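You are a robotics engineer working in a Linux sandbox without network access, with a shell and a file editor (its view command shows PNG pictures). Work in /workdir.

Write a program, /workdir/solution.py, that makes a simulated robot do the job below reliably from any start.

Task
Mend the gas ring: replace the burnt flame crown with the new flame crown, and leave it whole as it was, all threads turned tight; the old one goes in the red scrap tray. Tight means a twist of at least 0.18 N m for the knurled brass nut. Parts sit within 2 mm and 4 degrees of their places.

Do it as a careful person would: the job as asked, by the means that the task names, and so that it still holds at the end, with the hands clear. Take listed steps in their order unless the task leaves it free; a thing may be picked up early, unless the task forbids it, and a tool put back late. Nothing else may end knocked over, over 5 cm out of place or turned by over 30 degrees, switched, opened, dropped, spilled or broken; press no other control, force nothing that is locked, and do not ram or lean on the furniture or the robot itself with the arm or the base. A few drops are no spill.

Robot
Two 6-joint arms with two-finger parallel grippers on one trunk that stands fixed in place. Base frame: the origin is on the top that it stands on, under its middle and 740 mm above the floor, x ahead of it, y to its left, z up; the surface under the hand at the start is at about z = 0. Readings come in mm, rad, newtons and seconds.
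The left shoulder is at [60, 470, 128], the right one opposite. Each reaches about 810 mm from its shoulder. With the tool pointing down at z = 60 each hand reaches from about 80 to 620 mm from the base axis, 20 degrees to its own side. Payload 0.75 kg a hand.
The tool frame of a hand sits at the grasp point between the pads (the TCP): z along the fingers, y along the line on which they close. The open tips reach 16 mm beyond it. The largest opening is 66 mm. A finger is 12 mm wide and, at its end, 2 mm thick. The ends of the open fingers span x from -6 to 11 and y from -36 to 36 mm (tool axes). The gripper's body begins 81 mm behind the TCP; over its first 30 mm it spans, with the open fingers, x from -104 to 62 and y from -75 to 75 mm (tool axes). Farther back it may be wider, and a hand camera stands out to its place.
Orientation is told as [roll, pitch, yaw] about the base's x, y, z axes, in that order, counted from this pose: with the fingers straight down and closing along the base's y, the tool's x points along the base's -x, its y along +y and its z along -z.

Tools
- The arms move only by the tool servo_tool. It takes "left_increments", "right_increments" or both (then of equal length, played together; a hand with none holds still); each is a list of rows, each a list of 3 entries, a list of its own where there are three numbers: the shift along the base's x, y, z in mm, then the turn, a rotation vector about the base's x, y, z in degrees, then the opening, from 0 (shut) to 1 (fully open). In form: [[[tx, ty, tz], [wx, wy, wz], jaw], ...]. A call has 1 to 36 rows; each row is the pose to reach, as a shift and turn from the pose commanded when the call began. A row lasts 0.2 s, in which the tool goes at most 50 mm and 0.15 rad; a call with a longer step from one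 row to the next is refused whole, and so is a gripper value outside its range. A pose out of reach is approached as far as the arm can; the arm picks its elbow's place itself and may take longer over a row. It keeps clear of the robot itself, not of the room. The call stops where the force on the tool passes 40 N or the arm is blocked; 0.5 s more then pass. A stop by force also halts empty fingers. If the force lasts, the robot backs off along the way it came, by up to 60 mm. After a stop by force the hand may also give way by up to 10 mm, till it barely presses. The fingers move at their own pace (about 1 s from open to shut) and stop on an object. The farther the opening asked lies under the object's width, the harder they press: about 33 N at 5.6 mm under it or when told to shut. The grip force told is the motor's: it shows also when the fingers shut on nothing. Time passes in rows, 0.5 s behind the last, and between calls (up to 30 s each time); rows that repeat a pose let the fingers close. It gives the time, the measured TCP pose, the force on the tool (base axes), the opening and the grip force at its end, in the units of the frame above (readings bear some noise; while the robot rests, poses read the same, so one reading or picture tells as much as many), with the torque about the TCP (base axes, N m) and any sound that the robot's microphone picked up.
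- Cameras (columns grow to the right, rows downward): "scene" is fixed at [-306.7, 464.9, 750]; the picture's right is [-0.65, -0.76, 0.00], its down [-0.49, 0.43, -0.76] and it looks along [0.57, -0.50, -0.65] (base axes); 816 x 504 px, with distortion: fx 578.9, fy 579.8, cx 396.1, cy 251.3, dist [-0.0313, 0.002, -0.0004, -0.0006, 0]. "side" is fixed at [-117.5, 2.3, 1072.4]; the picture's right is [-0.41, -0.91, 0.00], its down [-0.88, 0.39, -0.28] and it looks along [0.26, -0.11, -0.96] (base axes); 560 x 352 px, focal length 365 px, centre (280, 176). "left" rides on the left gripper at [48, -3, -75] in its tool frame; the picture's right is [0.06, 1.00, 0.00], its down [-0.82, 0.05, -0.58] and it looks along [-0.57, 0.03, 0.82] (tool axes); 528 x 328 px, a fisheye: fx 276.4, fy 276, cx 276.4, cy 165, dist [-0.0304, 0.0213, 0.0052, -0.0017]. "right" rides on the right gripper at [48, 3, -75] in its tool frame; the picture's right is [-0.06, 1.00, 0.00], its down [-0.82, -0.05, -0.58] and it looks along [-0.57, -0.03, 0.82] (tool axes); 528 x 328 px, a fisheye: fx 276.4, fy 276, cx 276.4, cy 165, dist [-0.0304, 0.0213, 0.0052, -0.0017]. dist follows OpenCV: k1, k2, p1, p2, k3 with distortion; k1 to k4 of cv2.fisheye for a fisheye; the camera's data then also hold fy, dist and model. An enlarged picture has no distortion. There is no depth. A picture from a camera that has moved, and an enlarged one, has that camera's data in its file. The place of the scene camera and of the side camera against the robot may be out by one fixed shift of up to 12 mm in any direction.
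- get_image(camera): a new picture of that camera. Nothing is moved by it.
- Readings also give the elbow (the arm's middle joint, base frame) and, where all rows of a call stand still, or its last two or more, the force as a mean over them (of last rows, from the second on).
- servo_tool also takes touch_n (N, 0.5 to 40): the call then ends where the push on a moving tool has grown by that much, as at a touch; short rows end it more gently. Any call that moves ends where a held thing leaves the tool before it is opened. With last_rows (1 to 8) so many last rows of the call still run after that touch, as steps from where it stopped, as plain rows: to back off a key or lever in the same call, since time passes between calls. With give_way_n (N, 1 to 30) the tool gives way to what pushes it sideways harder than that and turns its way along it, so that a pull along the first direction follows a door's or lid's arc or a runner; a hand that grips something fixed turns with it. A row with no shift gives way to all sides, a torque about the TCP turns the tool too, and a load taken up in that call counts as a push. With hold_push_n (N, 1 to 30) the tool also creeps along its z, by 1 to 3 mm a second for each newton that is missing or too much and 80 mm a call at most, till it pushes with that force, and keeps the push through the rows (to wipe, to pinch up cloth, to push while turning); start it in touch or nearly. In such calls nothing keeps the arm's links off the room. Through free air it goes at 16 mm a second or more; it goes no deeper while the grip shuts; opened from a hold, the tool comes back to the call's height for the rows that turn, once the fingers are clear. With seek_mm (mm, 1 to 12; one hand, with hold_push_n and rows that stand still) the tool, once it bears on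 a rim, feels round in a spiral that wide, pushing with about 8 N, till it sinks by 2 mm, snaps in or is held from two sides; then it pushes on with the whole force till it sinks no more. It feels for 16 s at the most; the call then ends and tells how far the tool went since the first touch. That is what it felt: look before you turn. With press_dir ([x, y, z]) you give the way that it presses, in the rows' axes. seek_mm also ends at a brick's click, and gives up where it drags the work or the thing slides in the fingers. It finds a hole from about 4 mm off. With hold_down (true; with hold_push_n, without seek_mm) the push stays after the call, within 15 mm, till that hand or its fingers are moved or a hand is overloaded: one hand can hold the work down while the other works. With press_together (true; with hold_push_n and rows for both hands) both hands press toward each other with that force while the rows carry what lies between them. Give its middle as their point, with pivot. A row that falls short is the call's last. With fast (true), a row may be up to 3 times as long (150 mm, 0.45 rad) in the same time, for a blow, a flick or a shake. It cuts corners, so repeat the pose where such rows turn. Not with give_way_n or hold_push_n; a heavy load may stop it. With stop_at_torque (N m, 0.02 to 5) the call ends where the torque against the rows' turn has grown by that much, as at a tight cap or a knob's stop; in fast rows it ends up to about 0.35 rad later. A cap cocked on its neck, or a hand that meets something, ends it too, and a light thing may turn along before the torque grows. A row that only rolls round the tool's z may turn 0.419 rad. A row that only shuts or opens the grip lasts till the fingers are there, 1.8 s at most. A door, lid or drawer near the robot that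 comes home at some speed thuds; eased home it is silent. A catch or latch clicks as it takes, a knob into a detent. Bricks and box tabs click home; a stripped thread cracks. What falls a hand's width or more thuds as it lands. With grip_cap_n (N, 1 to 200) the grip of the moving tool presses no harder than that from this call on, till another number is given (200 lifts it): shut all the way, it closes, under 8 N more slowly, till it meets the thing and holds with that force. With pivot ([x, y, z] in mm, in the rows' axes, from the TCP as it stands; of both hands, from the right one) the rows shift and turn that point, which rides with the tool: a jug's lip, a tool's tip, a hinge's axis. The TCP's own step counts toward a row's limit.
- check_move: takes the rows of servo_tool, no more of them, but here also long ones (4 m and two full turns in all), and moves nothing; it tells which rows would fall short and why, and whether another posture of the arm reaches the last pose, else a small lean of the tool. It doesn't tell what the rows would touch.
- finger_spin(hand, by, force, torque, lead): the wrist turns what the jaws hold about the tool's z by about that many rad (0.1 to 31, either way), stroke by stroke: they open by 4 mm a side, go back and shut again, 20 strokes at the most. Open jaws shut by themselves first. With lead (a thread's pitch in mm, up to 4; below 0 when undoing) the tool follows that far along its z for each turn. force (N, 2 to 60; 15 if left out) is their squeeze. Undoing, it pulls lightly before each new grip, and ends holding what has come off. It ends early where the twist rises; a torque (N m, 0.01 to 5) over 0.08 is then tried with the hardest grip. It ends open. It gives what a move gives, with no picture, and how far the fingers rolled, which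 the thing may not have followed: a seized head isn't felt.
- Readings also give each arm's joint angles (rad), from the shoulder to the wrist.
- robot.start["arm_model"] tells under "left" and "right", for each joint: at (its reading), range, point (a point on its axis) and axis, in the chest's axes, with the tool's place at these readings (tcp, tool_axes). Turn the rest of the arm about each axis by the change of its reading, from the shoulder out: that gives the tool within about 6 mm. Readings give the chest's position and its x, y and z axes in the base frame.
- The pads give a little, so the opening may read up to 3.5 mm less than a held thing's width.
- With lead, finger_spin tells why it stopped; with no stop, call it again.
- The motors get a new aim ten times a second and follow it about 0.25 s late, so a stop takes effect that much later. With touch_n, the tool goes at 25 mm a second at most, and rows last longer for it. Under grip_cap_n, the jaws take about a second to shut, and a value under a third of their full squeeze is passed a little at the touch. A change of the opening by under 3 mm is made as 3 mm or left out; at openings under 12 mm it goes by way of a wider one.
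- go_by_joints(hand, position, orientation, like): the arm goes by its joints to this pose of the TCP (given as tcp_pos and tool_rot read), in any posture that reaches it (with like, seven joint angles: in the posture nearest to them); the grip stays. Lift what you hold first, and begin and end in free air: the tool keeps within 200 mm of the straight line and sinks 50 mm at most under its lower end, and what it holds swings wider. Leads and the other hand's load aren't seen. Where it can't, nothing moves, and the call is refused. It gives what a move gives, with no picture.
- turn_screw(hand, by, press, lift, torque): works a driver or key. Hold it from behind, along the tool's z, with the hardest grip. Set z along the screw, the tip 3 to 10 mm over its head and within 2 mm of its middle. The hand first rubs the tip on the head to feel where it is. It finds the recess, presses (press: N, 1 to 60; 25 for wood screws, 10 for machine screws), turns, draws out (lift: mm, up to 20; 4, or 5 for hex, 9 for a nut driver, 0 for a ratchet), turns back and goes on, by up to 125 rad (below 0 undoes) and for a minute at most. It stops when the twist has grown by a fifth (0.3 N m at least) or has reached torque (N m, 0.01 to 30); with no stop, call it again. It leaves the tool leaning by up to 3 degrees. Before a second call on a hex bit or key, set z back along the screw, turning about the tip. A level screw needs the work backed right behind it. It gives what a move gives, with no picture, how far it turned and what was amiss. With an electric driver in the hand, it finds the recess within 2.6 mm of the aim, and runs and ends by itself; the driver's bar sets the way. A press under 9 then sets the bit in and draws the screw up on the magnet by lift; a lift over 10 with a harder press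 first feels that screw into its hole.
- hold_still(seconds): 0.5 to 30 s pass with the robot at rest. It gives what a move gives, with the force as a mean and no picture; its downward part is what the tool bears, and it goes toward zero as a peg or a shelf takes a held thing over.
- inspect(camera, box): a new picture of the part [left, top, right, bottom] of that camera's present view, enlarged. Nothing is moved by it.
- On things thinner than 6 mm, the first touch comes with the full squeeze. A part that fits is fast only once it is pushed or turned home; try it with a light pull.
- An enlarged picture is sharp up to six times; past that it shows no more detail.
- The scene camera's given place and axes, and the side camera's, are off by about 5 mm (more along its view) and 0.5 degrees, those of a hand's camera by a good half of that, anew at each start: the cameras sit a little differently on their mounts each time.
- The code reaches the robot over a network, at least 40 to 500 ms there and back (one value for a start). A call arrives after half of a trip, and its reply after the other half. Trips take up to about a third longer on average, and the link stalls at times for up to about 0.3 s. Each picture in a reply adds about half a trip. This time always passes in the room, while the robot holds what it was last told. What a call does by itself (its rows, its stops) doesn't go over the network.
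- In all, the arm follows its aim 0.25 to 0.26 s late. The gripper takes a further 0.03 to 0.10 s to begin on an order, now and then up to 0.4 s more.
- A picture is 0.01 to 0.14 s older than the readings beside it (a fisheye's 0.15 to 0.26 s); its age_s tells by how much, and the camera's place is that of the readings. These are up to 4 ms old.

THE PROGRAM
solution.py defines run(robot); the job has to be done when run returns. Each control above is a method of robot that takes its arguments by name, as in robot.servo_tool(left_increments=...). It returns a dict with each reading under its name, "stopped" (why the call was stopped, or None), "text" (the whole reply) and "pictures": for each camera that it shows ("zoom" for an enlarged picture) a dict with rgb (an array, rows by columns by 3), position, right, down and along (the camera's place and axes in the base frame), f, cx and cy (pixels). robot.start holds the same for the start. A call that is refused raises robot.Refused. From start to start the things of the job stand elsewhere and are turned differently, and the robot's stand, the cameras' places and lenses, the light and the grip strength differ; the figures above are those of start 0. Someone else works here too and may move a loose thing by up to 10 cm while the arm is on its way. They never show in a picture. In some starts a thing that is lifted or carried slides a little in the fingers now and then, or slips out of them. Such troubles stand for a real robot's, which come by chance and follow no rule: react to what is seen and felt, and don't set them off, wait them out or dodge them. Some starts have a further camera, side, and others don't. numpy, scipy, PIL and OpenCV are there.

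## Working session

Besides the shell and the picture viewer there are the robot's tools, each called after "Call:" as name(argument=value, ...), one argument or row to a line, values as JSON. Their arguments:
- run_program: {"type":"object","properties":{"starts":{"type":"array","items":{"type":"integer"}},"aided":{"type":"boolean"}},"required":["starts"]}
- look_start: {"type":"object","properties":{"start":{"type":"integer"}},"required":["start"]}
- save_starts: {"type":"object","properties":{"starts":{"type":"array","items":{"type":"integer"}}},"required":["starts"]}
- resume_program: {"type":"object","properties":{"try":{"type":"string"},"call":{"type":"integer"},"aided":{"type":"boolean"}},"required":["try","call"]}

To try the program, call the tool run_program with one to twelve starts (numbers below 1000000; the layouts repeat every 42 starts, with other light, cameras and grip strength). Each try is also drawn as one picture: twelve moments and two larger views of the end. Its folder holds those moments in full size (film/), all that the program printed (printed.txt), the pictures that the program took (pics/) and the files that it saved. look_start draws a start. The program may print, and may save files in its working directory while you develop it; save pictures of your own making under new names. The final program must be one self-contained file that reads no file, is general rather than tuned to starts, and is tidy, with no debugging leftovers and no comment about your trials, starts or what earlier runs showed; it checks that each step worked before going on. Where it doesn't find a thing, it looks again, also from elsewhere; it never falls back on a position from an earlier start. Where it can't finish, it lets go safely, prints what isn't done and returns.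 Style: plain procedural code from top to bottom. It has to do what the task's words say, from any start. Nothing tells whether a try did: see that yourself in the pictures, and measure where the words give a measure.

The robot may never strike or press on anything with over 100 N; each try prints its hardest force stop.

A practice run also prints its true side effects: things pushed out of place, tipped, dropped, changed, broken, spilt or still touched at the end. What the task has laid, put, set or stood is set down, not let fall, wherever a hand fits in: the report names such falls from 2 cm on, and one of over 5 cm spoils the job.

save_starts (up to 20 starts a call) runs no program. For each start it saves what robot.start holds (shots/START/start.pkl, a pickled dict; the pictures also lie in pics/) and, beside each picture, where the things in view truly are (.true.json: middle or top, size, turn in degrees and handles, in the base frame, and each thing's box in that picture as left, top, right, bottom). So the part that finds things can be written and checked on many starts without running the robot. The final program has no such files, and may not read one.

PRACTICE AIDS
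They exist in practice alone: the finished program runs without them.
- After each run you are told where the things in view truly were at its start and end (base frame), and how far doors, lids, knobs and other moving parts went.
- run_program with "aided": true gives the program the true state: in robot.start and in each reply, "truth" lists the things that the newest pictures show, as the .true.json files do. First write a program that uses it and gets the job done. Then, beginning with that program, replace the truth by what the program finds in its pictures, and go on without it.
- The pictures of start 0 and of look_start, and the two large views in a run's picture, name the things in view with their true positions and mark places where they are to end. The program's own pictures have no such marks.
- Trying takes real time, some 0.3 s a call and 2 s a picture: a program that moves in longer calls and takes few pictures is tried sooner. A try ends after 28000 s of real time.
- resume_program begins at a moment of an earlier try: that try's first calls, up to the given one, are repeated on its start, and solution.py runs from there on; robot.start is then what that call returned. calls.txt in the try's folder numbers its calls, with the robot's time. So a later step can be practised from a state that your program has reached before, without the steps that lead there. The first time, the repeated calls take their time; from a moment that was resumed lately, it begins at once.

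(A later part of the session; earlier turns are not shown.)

```bash
cd /workdir; cat dev/p1.py dev/p2.py dev/p3.py
```

```text
import cv2
import numpy as np
from scipy.spatial.transform import Rotation

# ---------------------------------------------------------------- poses

def pose(position=(0, 0, 0), turn=(0, 0, 0)):
    """A 4 x 4 pose from a position (mm) and a rotation vector (degrees)."""
    result = np.eye(4)
    result[:3, :3] = Rotation.from_rotvec(turn, degrees=True).as_matrix()
    result[:3, 3] = position
    return result


def inv(frame):
    return np.linalg.inv(frame)


def carry(frame, points):
    """Points given in a frame, told in that frame's parent."""
    return np.asarray(points, float) @ frame[:3, :3].T + frame[:3, 3]


def gap(start, end):
    """Shift (mm) and turn (degrees) from one pose to another, in the parent's axes."""
    turn = Rotation.from_matrix(end[:3, :3] @ start[:3, :3].T).as_rotvec(degrees=True)
    return np.r_[end[:3, 3] - start[:3, 3], turn]


def moved(frame, step):
    """The pose that lies one gap() away from frame."""
    result = pose(turn=step[3:] if len(step) > 3 else (0, 0, 0)) @ frame
    result[:3, 3] = frame[:3, 3] + step[:3]
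    return result


def unit(vectors):
    return vectors / (np.linalg.norm(vectors, axis=-1, keepdims=True) + 1e-12)

# ---------------------------------------------------------------- shapes

TABLE, BLUE, IRON, BRASS, ENAMEL, STEEL, RED, FINGER = range(8)
PAINT = np.array([[105, 120, 85], [70, 105, 130], [55, 48, 44], [165, 108, 30], [190, 162, 125],
                  [150, 135, 115], [160, 32, 22], [27, 32, 20]], np.float32)


def skin(rings, paint):
    """The surface through a closed run of closed rings of points: its quads and its sharp edges."""
    a = np.asarray(rings, float)
    b, d = np.roll(a, -1, 1), np.roll(a, -1, 0)
    c = np.roll(b, -1, 0)
    area = np.cross(c - a, d - b)
    normal = unit(area) * np.sign(np.sum(area * a))
    edges = np.concatenate([np.stack([a, b, normal, np.roll(normal, 1, 0)], 2),
                            np.stack([a, d, normal, np.roll(normal, 1, 1)], 2)]).reshape(-1, 4, 3)
    edges = edges[(np.linalg.norm(np.cross(edges[:, 2], edges[:, 3]), axis=1) > 0.02)
                  & (np.linalg.norm(edges[:, 0] - edges[:, 1], axis=1) > 0.01)]
    real = np.linalg.norm(area, axis=2) > 1e-6
    return {'quads': np.stack([a, b, c, d], 2)[real], 'normals': normal[real],
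            'paint': np.full(real.sum(), paint), 'edges': edges}


def lathe(profile, paint, sides=32, frame=np.eye(4)):
    """A turned part from its (radius, height) outline."""
    angle = np.arange(sides) * 2 * np.pi / sides
    return skin([carry(frame, np.c_[r * np.cos(angle), r * np.sin(angle), np.full(sides, z)])
                 for r, z in profile], paint)


def ribs(outline, width, paint, angles):
    """Upright plates with a (radius, height) outline, one at each angle round the axis."""
    outline = np.array(outline, float)
    middle = np.broadcast_to(outline.mean(0), outline.shape)
    rings = [np.c_[ring[:, 0], np.full(len(ring), side * width / 2), ring[:, 1]]
             for ring, side in ((middle, -1), (outline, -1), (outline, 1), (middle, 1))]
    return joined(*[skin(carry(pose(turn=(0, 0, angle)), rings), paint) for angle in angles])


def joined(*shapes):
    return {key: np.concatenate([shape[key] for shape in shapes]) for key in shapes[0]}


def placed(shape, frame):
    spin = frame[:3, :3].T
    return {'quads': carry(frame, shape['quads']), 'normals': shape['normals'] @ spin, 'paint': shape['paint'],
            'edges': np.concatenate([carry(frame, shape['edges'][:, :2]), shape['edges'][:, 2:] @ spin], 1)}


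def base_shape():
    """The casting, with its origin on the table under the stud and x along the gas pipe."""
    between, pipe = QUARTERS + 45, pose((0, 0, 26.6), (0, 90, 0))
    rim = [(66.2, 42), (81.5, 42), (83.3, 60.7), (81.9, 62.1), (77.5, 62.1), (76, 60), (76, 56), (66.2, 56)]
    return joined(
        lathe(rim, BLUE, 36),
        ribs([(26, 27.3), (76, 27.3), (76, 40.2), (26, 40.2)], 9.9, BLUE, between),
        ribs([(94.8, 0), (111.8, 0), (83.9, 49.7), (72.4, 49.7)], 17.4, BLUE, between),
        lathe([(0, 20), (29.7, 20), (31.9, 36), (31.9, 46), (20.5, 46), (20.5, 51), (19, 54), (0, 54)], IRON),
        lathe([(0, 50), (3, 50), (3, 69), (0, 69)], IRON, 16),
        lathe([(0, 69), (3, 69), (3, 80), (2.1, 81), (0, 81)], STEEL, 16),
        lathe([(0, 20), (11.4, 20), (9.4, 90), (14.3, 112), (14.3, 122), (0, 122)], IRON, 16, pipe),
        lathe([(0, 122), (8, 122), (8, 148), (4, 148), (4, 166), (0, 166)], BRASS, 12, pipe),
        ribs([(136, 42), (140, 42), (140, 53), (136, 53)], 29, BRASS, [0]))


def support_shape():
    return joined(lathe([(66.2, 0), (75, 0), (75, 7.5), (74.5, 8), (66.7, 8), (66.2, 7.5)], IRON, 36),
                  ribs([(21.1, 28.4), (60.4, 22.2), (60.4, 38), (21.1, 38)], 5.7, IRON, QUARTERS),
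                  ribs([(64.2, 8), (73.6, 8), (73.6, 34), (69.6, 38), (60.4, 38), (60.4, 22.2)], 5.7, IRON, QUARTERS))


def crown_shape(paint):
    return joined(lathe([(21.6, 0), (28, 0), (28, 8.9), (21.6, 8.9)], paint),
                  ribs([(21.6, 8.9), (28, 8.9), (28, 14), (21.6, 14)], 4.3, paint, np.arange(24) * 15))


def tray_shape():
    angle = np.radians(QUARTERS[:, None] + [0, 30, 60, 90]).ravel()
    corners = np.repeat([(55, 40), (-55, 40), (-55, -40), (55, -40)], 4, 0)
    return skin([np.c_[scale * (corners + r * np.c_[np.cos(angle), np.sin(angle)]), np.full(16, z)]
                 for scale, r, z in ((0, 0, 0), (1, 10, 0), (1, 10, 25), (1, 7.7, 25), (1, 7.7, 4), (0, 0, 4))], RED)


def finger_shape(width):
    """Both fingers in the tool frame. Only the edges that reach the tips are kept for fitting."""
    sections = [(16, 2, 2, 1, 1), (16, -2.6, 7.5, -0.1, 1.5), (-25, -17.4, 15.5, 4.1, 20.1),
                (-25.1, -21, 21, 2, 42), (-60, -21, 21, 2, 42), (-60, 0, 0, 22, 22)]
    rings = np.array([[(x0, y0, z), (x1, y0, z), (x1, y1, z), (x0, y1, z)] for z, x0, x1, y0, y1 in sections])
    shape = joined(*[skin((rings + [0.4, width / 2, 0]) * [1, side, 1], FINGER) for side in (-1, 1)])
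    shape['edges'] = shape['edges'][shape['edges'][:, :2, 2].max(1) > 0]
    return shape


QUARTERS = np.arange(4) * 90
SHAPE = {'base': base_shape(), 'old crown': crown_shape(IRON), 'new crown': crown_shape(BRASS),
         'cap': lathe([(3.6, 0), (30, 0), (30, 7.2), (28.2, 9), (3.6, 9)], ENAMEL),
         'nut': lathe([(3.3, 0), (12.5, 0), (12.4, 13), (3.3, 13)], BRASS),
         'support': support_shape(), 'tray': tray_shape()}
SEAT = {'old crown': 46, 'new crown': 46, 'cap': 60, 'nut': 69, 'support': 56}
WIDTH = {'old crown': 56, 'new crown': 56, 'cap': 60, 'nut': 25.5, 'support': 5.7}
RADIUS = {'base': 112, 'tray': 78, 'old crown': 28, 'new crown': 28, 'cap': 30, 'nut': 13, 'support': 75}
REPEAT = {'base': 360, 'tray': 180, 'old crown': 15, 'new crown': 15, 'cap': 5, 'nut': 5, 'support': 90}
THREAD = 6

# ---------------------------------------------------------------- fitting shapes to pictures

def as_view(picture):
    """A picture with its camera: pose, focal lengths, centre, and the lens as a table of ideal and bent radii."""
    frame = pose(picture['position'])
    frame[:3, :3] = Rotation.from_matrix(np.c_[picture['right'], picture['down'], picture['along']]).as_matrix()
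    fisheye = picture.get('model') == 'fisheye'
    ideal = np.tan(np.linspace(1e-6, 1.5, 500))
    bent = np.arctan(ideal) if fisheye else ideal
    bent = bent * np.polyval(np.r_[1, picture.get('dist', [])[:4 if fisheye else 2]][::-1], bent ** 2)
    return {'frame': frame, 'ideal': ideal, 'bent': bent,
            'f': np.array([picture['f'], picture.get('fy', picture['f'])]),
            'centre': np.array([picture['cx'], picture['cy']]) - 0.5,
            'rgb': cv2.GaussianBlur(picture['rgb'].astype(np.float32), (0, 0), 0.7)}


def project(view, points):
    local = carry(inv(view['frame']), points)
    flat = local[..., :2] / np.maximum(local[..., 2:], 1)
    radius = np.linalg.norm(flat, axis=-1, keepdims=True)
    return view['centre'] + view['f'] * flat * np.interp(radius, view['ideal'], view['bent'] / view['ideal'])


def rays(view, pixels):
    flat = (np.asarray(pixels, float) - view['centre']) / view['f']
    radius = np.linalg.norm(flat, axis=-1, keepdims=True)
    ahead = np.interp(radius, view['bent'], view['bent'] / view['ideal'])
    return unit(np.concatenate([flat, ahead], -1) @ view['frame'][:3, :3].T)


def tint(rgb):
    """Brightness and two colour ratios, as logarithms: their differences don't depend on the light."""
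    r, g, b = np.moveaxis(np.log(rgb + 12), -1, 0)
    return np.stack([0.08 * (r + g + b), 1.3 * (r - g), g - b], -1)


def first_hits(view, scene, pixels):
    """Distance to, and paint of, what each pixel shows of the scene's (shape, pose) pairs."""
    eye = view['frame'][:3, 3]
    quads = np.concatenate([carry(frame, shape['quads']) for shape, frame in scene]) - eye
    normals = np.concatenate([shape['normals'] @ frame[:3, :3].T for shape, frame in scene])
    paint = np.concatenate([shape['paint'] for shape, _ in scene])
    offset = np.sum(normals * quads.mean(1), 1)
    front = offset < -1e-6
    quads, normals, paint, offset = quads[front], normals[front], paint[front], offset[front]
    walls = np.cross(quads, np.roll(quads, -1, 1))
    walls *= np.sign(np.sum(walls.sum(1) * quads.mean(1), 1))[:, None, None]
    sight = rays(view, pixels)
    inside = np.ones((len(quads), len(sight)), bool)
    for k in range(4):
        inside &= walls[:, k].astype(np.float32) @ sight.T.astype(np.float32) >= -1e-4
    face, ray = np.nonzero(inside)
    depth = offset[face] / np.minimum(np.sum(normals[face] * sight[ray], 1), -1e-9)
    order = np.argsort(-depth)
    distance, seen = np.full(len(sight), np.inf), np.full(len(sight), TABLE)
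    distance[ray[order]], seen[ray[order]] = depth[order], paint[face[order]]
    return distance, seen


def outline(view, shape, frame, others, spacing=6):
    """Visible edge points of a shape, with their normals in the picture and the paint on either side."""
    edges = shape['edges']
    toward = carry(inv(frame), view['frame'][:3, 3]) - edges[:, 0]
    front = np.sum(edges[:, 2:] * toward[:, None], 2) > 0
    crease = front.all(1) & (np.sum(edges[:, 2] * edges[:, 3], 1) < 0.3)
    edges = edges[(front[:, 0] != front[:, 1]) | crease]
    along = np.diff(project(view, carry(frame, edges[:, :2])), axis=1)[:, 0]
    run = np.r_[0, np.cumsum(np.minimum(np.linalg.norm(along, axis=1), 600))]
    index, share = np.divmod(np.interp(np.arange(1, run[-1], spacing), run, np.arange(len(run))), 1)
    index = index.astype(int)
    points = edges[index, 0] + share[:, None] * (edges[index, 1] - edges[index, 0])
    normals = unit(along[index])[:, ::-1] * [1, -1]
    pixels = project(view, carry(frame, points))
    keep = np.all((pixels > 4) & (pixels < np.array(view['rgb'].shape[1::-1]) - 5), 1)
    points, normals, pixels = points[keep], normals[keep], pixels[keep]
    probes = np.concatenate([pixels + k * normals for k in (0, -2, 2)])
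    distance, paint = (x.reshape(3, -1) for x in first_hits(view, [(shape, frame)] + others, probes))
    keep = distance[0] > np.linalg.norm(carry(frame, points) - view['frame'][:3, 3], axis=1) - 0.3
    if shape['paint'][0] != FINGER:
        keep &= np.all(paint != FINGER, 0)
    return points[keep], normals[keep], paint[1:, keep]


def edge_candidates(view, pixels, normals, paint, reach):
    """Places along each normal where the picture has an edge, and how well each suits the expected paint."""
    steps = np.arange(-reach - 3, reach + 4)
    lines = pixels[:, None] + steps[:, None] * normals[:, None]
    sideways = normals[:, None, ::-1] * [1, -1]
    colour = np.mean([cv2.remap(view['rgb'], (lines + k * sideways).astype(np.float32), None, cv2.INTER_LINEAR,
                                borderMode=cv2.BORDER_REPLICATE) for k in (-1.5, 0, 1.5)], 0)
    slope = np.linalg.norm(colour[:, 3:-1] - colour[:, 1:-3], axis=2)
    before, here, after = slope[:, :-2], slope[:, 1:-1], slope[:, 2:]
    peak = (here > before) & (here >= after)
    places = steps[3:-3] + np.clip(0.5 * (after - before) / (2 * here - before - after + 1e-6), -0.5, 0.5)
    tints = tint(colour)
    change = tints[:, 5:-1] - tints[:, 1:-5]
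    wanted = tint(PAINT[paint[1]]) - tint(PAINT[paint[0]])
    suits = np.einsum('nkc,nc->nk', change, wanted) / (np.sum(wanted ** 2, 1)[:, None] + 1e-9)
    suits = np.clip(suits / 0.4 - 0.15, 0, 1) * np.clip(np.einsum('nkc,nc->nk', unit(change), unit(wanted)) / 0.7, 0, 1)
    suits[paint[0] == paint[1]] = 0.35
    return places, peak * suits * np.clip((here - 2.5) / 6, 0, 1)


def fit(views, shape, guess, others, slack, reaches=(16, 7, 4), start=None):
    """Fit a shape's edges to the views. slack: how far (mm, degrees) each of the six axes may be off the guess.

    Returns the pose, the share of the outline that was found, and the number of outline points."""
    frame = guess if start is None else start
    slack = np.array(slack, float)
    for reach in reaches:
        found = []
        for view in views:
            points, normals, paint = outline(view, shape, frame, others)
            if len(points):
                pixels = project(view, carry(frame, points))
                slopes = [np.sum((project(view, carry(moved(frame, 0.01 * axis), points)) - pixels) * normals, 1) / 0.01
                          for axis in np.eye(6)]
                places, merit = edge_candidates(view, pixels, normals, paint, reach)
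                found.append((np.transpose(slopes), places, merit, paint[0] != paint[1]))
        if not found:
            return guess, 0.0, 0
        slopes, places, merit, telling = (np.concatenate(column) for column in zip(*found))
        step = np.zeros(6)
        for width in np.geomspace(reach / 2, max(reach / 8, 0.8), 12):
            weight = merit * np.exp(-0.5 * ((places - (slopes @ step)[:, None]) / width) ** 2)
            total = weight.sum(1) + 1e-9
            aim = (weight * places).sum(1) / total
            trust = total / (total + 0.3) / (1 + width) ** 2
            step = np.linalg.solve((slopes.T * trust) @ slopes + np.diag(slack ** -2),
                                   (slopes.T * trust) @ aim - gap(guess, frame) * slack ** -2)
        frame = moved(frame, step)
    return frame, float(np.sum(total[telling] > 0.25) / max(telling.sum(), 1)), int(telling.sum())


def on_plane(view, pixels, height):
    """Where the pixels' rays meet a level plane."""
    sight, eye = rays(view, pixels), view['frame'][:3, 3]
    return eye + sight * (height - eye[2]) / np.minimum(sight[..., 2:], -1e-3)


def sweep(view, shape, guess, others, radius, yaws):
    """Slide a shape's outline over the picture, up to radius and at these turns: (score, pose) where it suits."""
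    corners = carry(guess, shape['quads']).reshape(-1, 3)
    height = np.percentile(corners[:, 2], 60)
    size = np.linalg.norm(corners[:, :2] - guess[:2, 3], axis=1).max()
    cell = max(size / 60, radius / 110, 0.7)
    span = int(radius / cell)
    half = span + int(2 * size / cell)
    ticks = np.arange(-half, half + 1) * cell
    plane = np.dstack([*np.meshgrid(ticks + guess[0, 3], ticks + guess[1, 3]), np.full((len(ticks),) * 2, height)])
    level = cv2.remap(view['rgb'], project(view, plane).astype(np.float32), None, cv2.INTER_LINEAR,
                      borderMode=cv2.BORDER_REPLICATE)
    slopes = np.dstack(np.gradient(cv2.GaussianBlur(tint(level), (0, 0), 1.2), axis=(1, 0)))
    best = []
    for yaw in yaws:
        frame = guess @ pose(turn=(0, 0, yaw))
        points, normals, paint = outline(view, shape, frame, others, 3)
        pixels = project(view, carry(frame, points))
        places = on_plane(view, pixels, height)
        across = unit(on_plane(view, pixels + normals[:, ::-1] * [1, -1], height) - places)[:, 1::-1] * [1, -1]
        cells = np.rint((places[:, :2] - guess[:2, 3]) / cell).astype(int) + half - span
        wanted = tint(PAINT[paint[1]]) - tint(PAINT[paint[0]])
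        usable = np.flatnonzero((paint[0] != paint[1]) & np.all((cells >= 0) & (cells <= 2 * (half - span)), 1))
        score = np.zeros((2 * span + 1,) * 2, np.float32)
        usable = usable[::len(usable) // 200 + 1]
        for k in usable:
            kernel = np.outer(across[k], wanted[k]).ravel() * 6 / (wanted[k] @ wanted[k])
            window = slopes[cells[k, 1]:cells[k, 1] + len(score), cells[k, 0]:cells[k, 0] + len(score)]
            score += np.clip(cv2.transform(window, kernel[None]), -0.3, 1) / len(usable)
        rows, columns = np.nonzero((score >= cv2.dilate(score, np.ones((7, 7)))) & (score > 0.6 * score.max()))
        best += [(value, moved(frame, ((c - span) * cell, (r - span) * cell, 0)))
                 for value, r, c in sorted(zip(score[rows, columns], rows, columns))[-3:]]
    return best


def likeliest(scored, count, apart=0):
    """The best few of the (score, pose) pairs that lie so many mm apart."""
    frames = []
    for _, frame in sorted(scored, key=lambda pair: -pair[0]):
        if all(np.linalg.norm(gap(frame, other)[:3]) >= apart for other in frames):
            frames.append(frame)
    return frames[:count]
```

```bash
cd /workdir; cat dev/p4.py dev/p5.py
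```

```text
# ---------------------------------------------------------------- moving the arms

HANDS = ('left', 'right')
DOWN = np.diag([-1.0, 1, -1, 1])
UP = np.array([0.0, 0, 1])
TIP = 16
HAND_LENGTH = 200
CARRY_HEIGHT = 135
FULL_OPENING = 66
LANE = 335


def require(condition, trouble):
    if not condition:
        raise RuntimeError(trouble)


def require_found(job, name, condition, trouble='is not where it was'):
    """As require(), and the thing's place is forgotten so that it is searched for."""
    if not condition:
        del job['on'][name]
    require(condition, f'the {name} {trouble}')


def polar(job, hand, frame):
    """Distance (mm) and bearing (degrees) of a pose from the arm's upright axis."""
    x, y = frame[:2, 3] - job['shoulder'][hand][:2]
    return np.hypot(x, y), np.degrees(np.arctan2(y, x))


def tool_pose(job, hand):
    """The tool's reading, corrected by what the hand's camera has shown of its height and tilt."""
    frame = pose(job['reading'][hand + '_tcp_pos'])
    frame[:3, :3] = Rotation.from_euler('xyz', job['reading'][hand + '_tool_rot']).as_matrix()
    swing = pose(turn=(0, 0, polar(job, hand, frame)[1]))
    return moved(frame @ DOWN, carry(swing, job['trim'][hand]).ravel())


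def where(job, name):
    """The pose of a hand or a thing in the robot's frame. A thing's pose is kept relative to what it is on."""
    if name in HANDS:
        return tool_pose(job, name)
    return np.eye(4) if name == 'table' else where(job, job['on'][name]) @ job['pose'][name]


def note(job, name, body, frame):
    job['on'][name], job['pose'][name] = body, inv(where(job, body)) @ frame


def load(job, body):
    """What is on a thing or in a hand."""
    return [name for name in job['on'] if job['on'][name] == body]


def known(job, name):
    return name not in SHAPE or name in job['on'] and known(job, job['on'][name])


def at_height(frame, height):
    return moved(frame, (0, 0, height - frame[2, 3]))


def servo(job, hand, steps, **stops):
    """Play a list of gap() steps, each counted from the present command, and let the arm come to rest."""
    rows = [[[float(x) for x in step[:3]], [float(x) for x in step[3:]], job['jaw'][hand]] for step in steps]
    job['reading'] = job['robot'].servo_tool(**{hand + '_increments': rows + rows[-1:] * 2}, **stops)
    job['roll axis'][hand] = carry(pose(turn=rows[-1][1]), job['roll axis'][hand])
    for name in load(job, hand):
        require_found(job, name, grips(job, hand, name), 'slipped out of the fingers')
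    require(stops or not job['reading']['stopped'], job['reading']['stopped'])


def grips(job, hand, name):
    return -4 < job['reading'][hand + '_width'] - WIDTH[name] < 3


def push(job, hand):
    """The upward force on the tool (N), with the joints' friction in it."""
    return job['reading'].get(hand + '_mean force', job['reading'][hand + '_wrist_force'])[2]


def set_jaw(job, hand, width):
    job['jaw'][hand] = min(width / FULL_OPENING, 1.0)
    servo(job, hand, np.zeros((1, 6)))


def glide(job, hand, target):
    """One straight move to the target, without winding the wrist up."""
    start = tool_pose(job, hand)
    bearings = [polar(job, hand, frame)[1] for frame in (start, target)]
    ends = [gap(DOWN, moved(frame, (0, 0, 0, 0, 0, -bearing))) for frame, bearing in zip((start, target), bearings)]
    shift, turn = np.linalg.norm((ends[1] - ends[0]).reshape(2, 3), axis=1)
    shares = [0]
    while shares[-1] < 1:
        distance = polar(job, hand, pose((ends[0] + shares[-1] * (ends[1] - ends[0]))[:3]))[0]
        shares.append(shares[-1] + 1 / max(shift / 25, (turn + np.degrees(shift / distance)) / 7.5, 1))
    path = [ends[0] + share / shares[-1] * (ends[1] - ends[0]) for share in shares]
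    path = [pose(p[:3], (0, 0, polar(job, hand, pose(p[:3]))[1])) @ pose(turn=p[3:]) @ DOWN for p in path]
    for k in range(0, len(path) - 1, 30):
        servo(job, hand, [gap(path[k], frame) for frame in path[k + 1:k + 31]])


def swing(job, hand, shift):
    """A small shift made by wrist and shoulder alone, which stick far less than waist and elbow."""
    tool = tool_pose(job, hand)
    arm = (tool[:3, 3] - job['shoulder'][hand]) * [1, 1, 0]
    lift = np.dot(shift, tool[:3, 2]) / tool[2, 2] * UP
    turn = np.cross(tool[:3, 2], shift - lift) / HAND_LENGTH + np.cross(arm, lift) / (arm @ arm)
    return np.r_[shift, np.degrees(turn)]


def settle(job, hand, target, within):
    """Take up the joints' give and friction till the tool reads within so many mm of the target."""
    for tries in range(24):
        error = gap(tool_pose(job, hand), target)
        allowed = within * max(tries / 10, 1)
        high = abs(error[2]) > allowed + 0.7
        require(abs(push(job, hand)) < 14, 'the hand met something')
        if np.abs(error[:3]).max() > allowed + 2.5 or np.linalg.norm(error[3:]) > 0.8 + allowed / 2:
            glide(job, hand, target)
        elif high or np.hypot(*error[:2]) > allowed:
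            servo(job, hand, [swing(job, hand, np.r_[error[:2], high * (error[2] + 0.5 * np.sign(error[2]))])])
        else:
            return
    require(False, 'the hand did not get to its place')


def travel(job, hand, target):
    """Rise, cross above the things on the table and in front of those at its back, and come down to the target."""
    start = tool_pose(job, hand)
    if start[2, 3] < CARRY_HEIGHT - 10:
        settle(job, hand, at_height(start, CARRY_HEIGHT), 5)
    start, above = (at_height(frame, max(frame[2, 3], CARRY_HEIGHT)) for frame in (start, target))
    for frame in (start, above):
        if frame[0, 3] > LANE and abs(above[1, 3] - start[1, 3]) > 100:
            glide(job, hand, moved(frame, (LANE - frame[0, 3], 0, 0)))
    glide(job, hand, above)
    settle(job, hand, target, 5)


def aimed(job, hand, point, roll=0, lean=0):
    """The tool with its fingertips at a point, rolled from the arm's own bearing and leaning away from its camera."""
    yaw = polar(job, hand, pose(point))[1] + roll
    return pose(point, (0, 0, yaw)) @ pose(turn=(0, -lean, 0)) @ DOWN @ pose((0, 0, -TIP))


def strain(job, hand, tool):
    """By how many mm the wrist would be too far out or too close in, at this pose or above it."""
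    wrist = carry(at_height(tool, CARRY_HEIGHT), (0, 0, -HAND_LENGTH)) - job['shoulder'][hand]
    return max(np.linalg.norm(wrist) - 580, 150 - np.hypot(*wrist[:2]), 0)


def park(job, hand):
    x, y, _ = job['shoulder'][hand]
    travel(job, hand, aimed(job, hand, (x + 200, y - 110 * np.sign(y), 250)))


def use(job, hand):
    """Get the other arm out of this one's way."""
    if job['busy'] not in (None, hand):
        park(job, job['busy'])
    job['busy'] = hand

# ---------------------------------------------------------------- looking

CLOSE_BOX = [176, 0, 376, 200]
CELL = 3


def take_view(job, camera, box=None):
    robot = job['robot']
    reply = robot.inspect(camera=camera, box=box) if box else robot.get_image(camera=camera)
    view = as_view(reply['pictures']['zoom' if box else camera])
    if camera in job['mount']:
        view['frame'] = tool_pose(job, camera) @ job['mount'][camera]
    return view


def best_fit(results):
    return max(results, key=lambda result: result[1])


def find_mount(job, hand):
    """Work out where the camera sits on the hand from how it sees the fingers."""
    view = take_view(job, hand, [126, 0, 426, 300])
    view['frame'] = inv(tool_pose(job, hand)) @ view['frame']
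    view['rgb'] = np.repeat(view['rgb'].max(2, keepdims=True), 3, 2)
    fingers, slack = finger_shape(job['reading'][hand + '_width']), [4, 4, 4, 0.3, 0.3, 0.3]
    frame, share, _ = best_fit(fit([view], fingers, np.eye(4), [], slack, (24, 12, 6, 4), pose((x, y, 2)))
                               for x in (-6, 0, 6) for y in (-3, 3))
    require(share > 0.6, f'the {hand} camera does not see its fingers')
    job['mount'][hand] = inv(frame) @ view['frame']


def yaw_of(frame):
    return np.degrees(np.arctan2(frame[1, 0], frame[0, 0]))


def tilt_of(frame):
    return np.degrees(np.arccos(np.clip(frame[2, 2], -1, 1)))


def over_seat(job, name):
    return job['pose'][name][2, 3] - SEAT[name]


def seated(job, name):
    """Whether a part lies in its place on the base; for the nut, anywhere along its thread."""
    return (job['on'].get(name) == 'base' and np.hypot(*job['pose'][name][:2, 3]) < 2
            and tilt_of(job['pose'][name]) < 4 and -2 < over_seat(job, name) < 2 + THREAD * (name == 'nut'))


def fitted_parts(job, name):
    return [part for part in load(job, name) if seated(job, part)]


def whole_shape(job, name):
    """A thing with the parts that are seated on it."""
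    return joined(SHAPE[name], *[placed(SHAPE[part], job['pose'][part]) for part in fitted_parts(job, name)])


def surroundings(job, name=None):
    """The fingers and all known things, but for this one and its fitted parts, as (shape, pose) pairs."""
    things = [other for other in job['on'] if known(job, other) and other not in [name] + fitted_parts(job, name)]
    return ([(finger_shape(job['reading'][hand + '_width']), tool_pose(job, hand)) for hand in HANDS]
            + [(SHAPE[other], where(job, other)) for other in things])


def trim_arm(job, hand, frame):
    """A thing that stands flat on the table shows the arm's error. Returns its corrected pose."""
    before = tool_pose(job, hand)
    tilt = np.degrees(np.cross(frame[:3, 2], UP))
    rise = -(moved(before, np.r_[0, 0, 0, tilt]) @ inv(before) @ frame)[2, 3]
    job['trim'][hand] += carry(pose(turn=(0, 0, -polar(job, hand, before)[1])), [(0, 0, rise), tilt])
    return tool_pose(job, hand) @ inv(before) @ frame


def see_held(job, hand, views, name):
    """Measure how a part lies in the fingers, where it may have slid."""
    others, guess, tool = surroundings(job, name), where(job, name), tool_pose(job, hand)
    results = [fit(views, SHAPE[name], guess, others, [2, 2, 2, 2, 2, 2])]
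    if results[0][1] < 0.5:
        slides = [pose((x, 0, z), (0, turn, 0)) for x in (-5, 0, 5) for z in (0, 4) for turn in (-10, 0, 10)]
        results += [fit(views, SHAPE[name], tool @ slide @ job['pose'][name], others, [3, 3, 3, 4, 4, 4])
                    for slide in slides]
    frame, share, _ = best_fit(results)
    if share > 0.3:
        note(job, name, hand, frame)


def see_part(job, views, name):
    """Measure how a part lies on the base or in the tray."""
    body, others = job['on'][name], surroundings(job, name)
    frame, share, _ = fit(views, SHAPE[name], where(job, name), others, [2, 2, 2, 2, 2, 2])
    require_found(job, name, share > 0.3)
    note(job, name, body, frame)
    if seated(job, name):
        x, y, z = job['pose'][name][:3, 3]
        place, slack = ((0, 0, z), [0.1, 0.1, 3]) if name == 'nut' else ((x, y, SEAT[name]), [1, 1, 0.01])
        guess = where(job, body) @ pose(place, (0, 0, yaw_of(job['pose'][name])))
        note(job, name, body, fit(views, SHAPE[name], guess, others, slack + [0.01, 0.01, 2], (12, 6, 4))[0])


def observe(job, hand, name=None, radius=0):
    """Look with a hand's camera at what the hand holds, and at a thing that is within radius of its last place."""
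    views = [take_view(job, hand), take_view(job, hand, CLOSE_BOX)]
    for held in load(job, hand):
        see_held(job, hand, views, held)
    if name:
        body = name if job['on'][name] == 'table' else job['on'][name]
        shape, guess, others = whole_shape(job, body), where(job, body), surroundings(job, body)
        starts = [guess] + (likeliest(sweep(views[0], shape, guess, others, radius, (-5, 0, 5)), 2) if radius else [])
        frame, share, _ = best_fit(fit(views, shape, start, others, [10, 10, 10, 3, 3, 5], (20, 10, 6, 4))
                                   for start in starts)
        require_found(job, body, share > 0.45)
        note(job, body, 'table', trim_arm(job, hand, frame))
        for view in views:
            view['frame'] = tool_pose(job, hand) @ job['mount'][hand]
        if name != body:
            see_part(job, views, name)
    return views


def paint_seen(view, points):
    """The paint that the picture shows at each point, judged against the green of the table; -1 out of sight."""
    tints = tint(view['rgb'])
    green = np.minimum(-tints[..., 1], tints[..., 2])
    tints += tint(PAINT[TABLE]) - np.median(tints[green > np.percentile(green, 80)], 0)
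    seen = cv2.remap(tints, project(view, points).astype(np.float32), None, cv2.INTER_LINEAR, borderValue=[np.nan] * 3)
    distance = np.linalg.norm(seen[..., None, :] - tint(PAINT[:FINGER]), axis=-1)
    return np.where(np.isnan(seen[..., 0]), -1, distance.argmin(-1))


def blobs(view, name):
    """The likeliest places for a thing: patches of its paint and size with bare table round them."""
    grid = np.dstack(np.meshgrid(np.arange(-30, 660, CELL), np.arange(-630, 630, CELL), 40 if name == 'base' else 10))
    paint = paint_seen(view, grid)
    ticks = np.arange(-(2 * RADIUS[name] // CELL), 2 * RADIUS[name] // CELL + 1) * CELL
    radius = np.hypot(*np.meshgrid(ticks, ticks)) / RADIUS[name]
    score = np.ones(paint.shape, np.float32)
    for wanted, zone in ((SHAPE[name]['paint'][0], np.clip(4.4 - 4 * radius, 0, 1)), (TABLE, abs(radius - 1.6) < 0.3)):
        score *= cv2.filter2D(np.float32(paint == wanted), -1, zone / zone.sum(), borderType=cv2.BORDER_CONSTANT)
    peaks = (score >= cv2.dilate(score, np.ones((9, 9)))) & (score > 0.02)
    return likeliest(zip(score[peaks], map(pose, grid[peaks] * [1, 1, 0])), 4, 1.5 * RADIUS[name])


def turns(name):
    """The turns in which a thing looks different."""
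    return np.arange(0, REPEAT[name], 5) - REPEAT[name] // 2


def spot(job, camera, name):
    """Look for a thing on all the table that a camera sees, and check its shape in enlarged pictures."""
    view, shape, others = take_view(job, camera), whole_shape(job, name), surroundings(job, name)
    size = np.array(view['rgb'].shape[1::-1])
    for guess in blobs(view, name):
        pixels = project(view, carry(guess, RADIUS[name] * np.r_[np.eye(3), -np.eye(3)]))
        side = int(np.clip(1.6 * np.ptp(pixels, axis=0).max(), 120, size.min()))
        corner = np.clip(pixels.mean(0) - side / 2, 0, size - side).astype(int)
        zoom = take_view(job, camera, np.r_[corner, corner + side].tolist())
        starts = likeliest(sweep(zoom, shape, guess, [], 10 + RADIUS[name] / 3, turns(name)), 4)
        frame, share, count = best_fit(fit([zoom], shape, start, others, [10, 10, 8, 3, 3, 5])
                                       for start in [guess] + starts)
        if share > 0.5 and count > (300 if name == 'base' else 40):
            note(job, name, 'table', pose(frame[:3, 3] * [1, 1, 0], yaw_of(frame) * UP))
            return


def spot_on(job, name, body):
    """Look from close by for a part that may lie, perhaps askew, on the base or in the tray."""
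    hand, lean = choose_arm(job, body)
    use(job, hand)
    travel(job, hand, at_height(aimed(job, hand, where(job, body)[:3, 3], 0, lean), CARRY_HEIGHT + 30))
    views, others = observe(job, hand, body, 60), surroundings(job, name)
    heights = (4,) if body == 'tray' else (SEAT[name], SEAT[name] + 6, 45, 0)
    starts = [start for height in heights for start in likeliest(sweep(
        views[0], SHAPE[name], where(job, body) @ pose(height * UP), others if height > 45 or body == 'tray' else [],
        RADIUS[body], turns(name)), 2, 5)]
    frame, share, _ = best_fit(fit(views, SHAPE[name], start, others, [5, 5, 5, 8, 8, 5], (20, 12, 7, 4, 4))
                               for start in starts)
    if share > 0.45:
        note(job, name, body, frame)


def search(job, name):
    """Find a thing whose place isn't known: with the fixed cameras, then with the hands' from several places."""
    for body in ('base', 'tray')[:1 + (name == 'old crown')]:
        if name in job['pose'] and name in SEAT and not known(job, name):
            spot_on(job, name, body)
    for camera in ('side', 'scene'):
        if camera in job['robot'].start['pictures'] and not known(job, name):
            use(job, None)
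            spot(job, camera, name)
    for x, y, roll in [(x, y, roll) for roll in (0, 120, -120) for x, y in ((260, 360), (200, 150), (420, 400))]:
        for hand, side in zip(HANDS, (1, -1)):
            if not known(job, name):
                use(job, hand)
                travel(job, hand, aimed(job, hand, (x, side * y, 250), side * roll))
                spot(job, hand, name)
    require(known(job, name), f'the {name} is nowhere to be seen')
```

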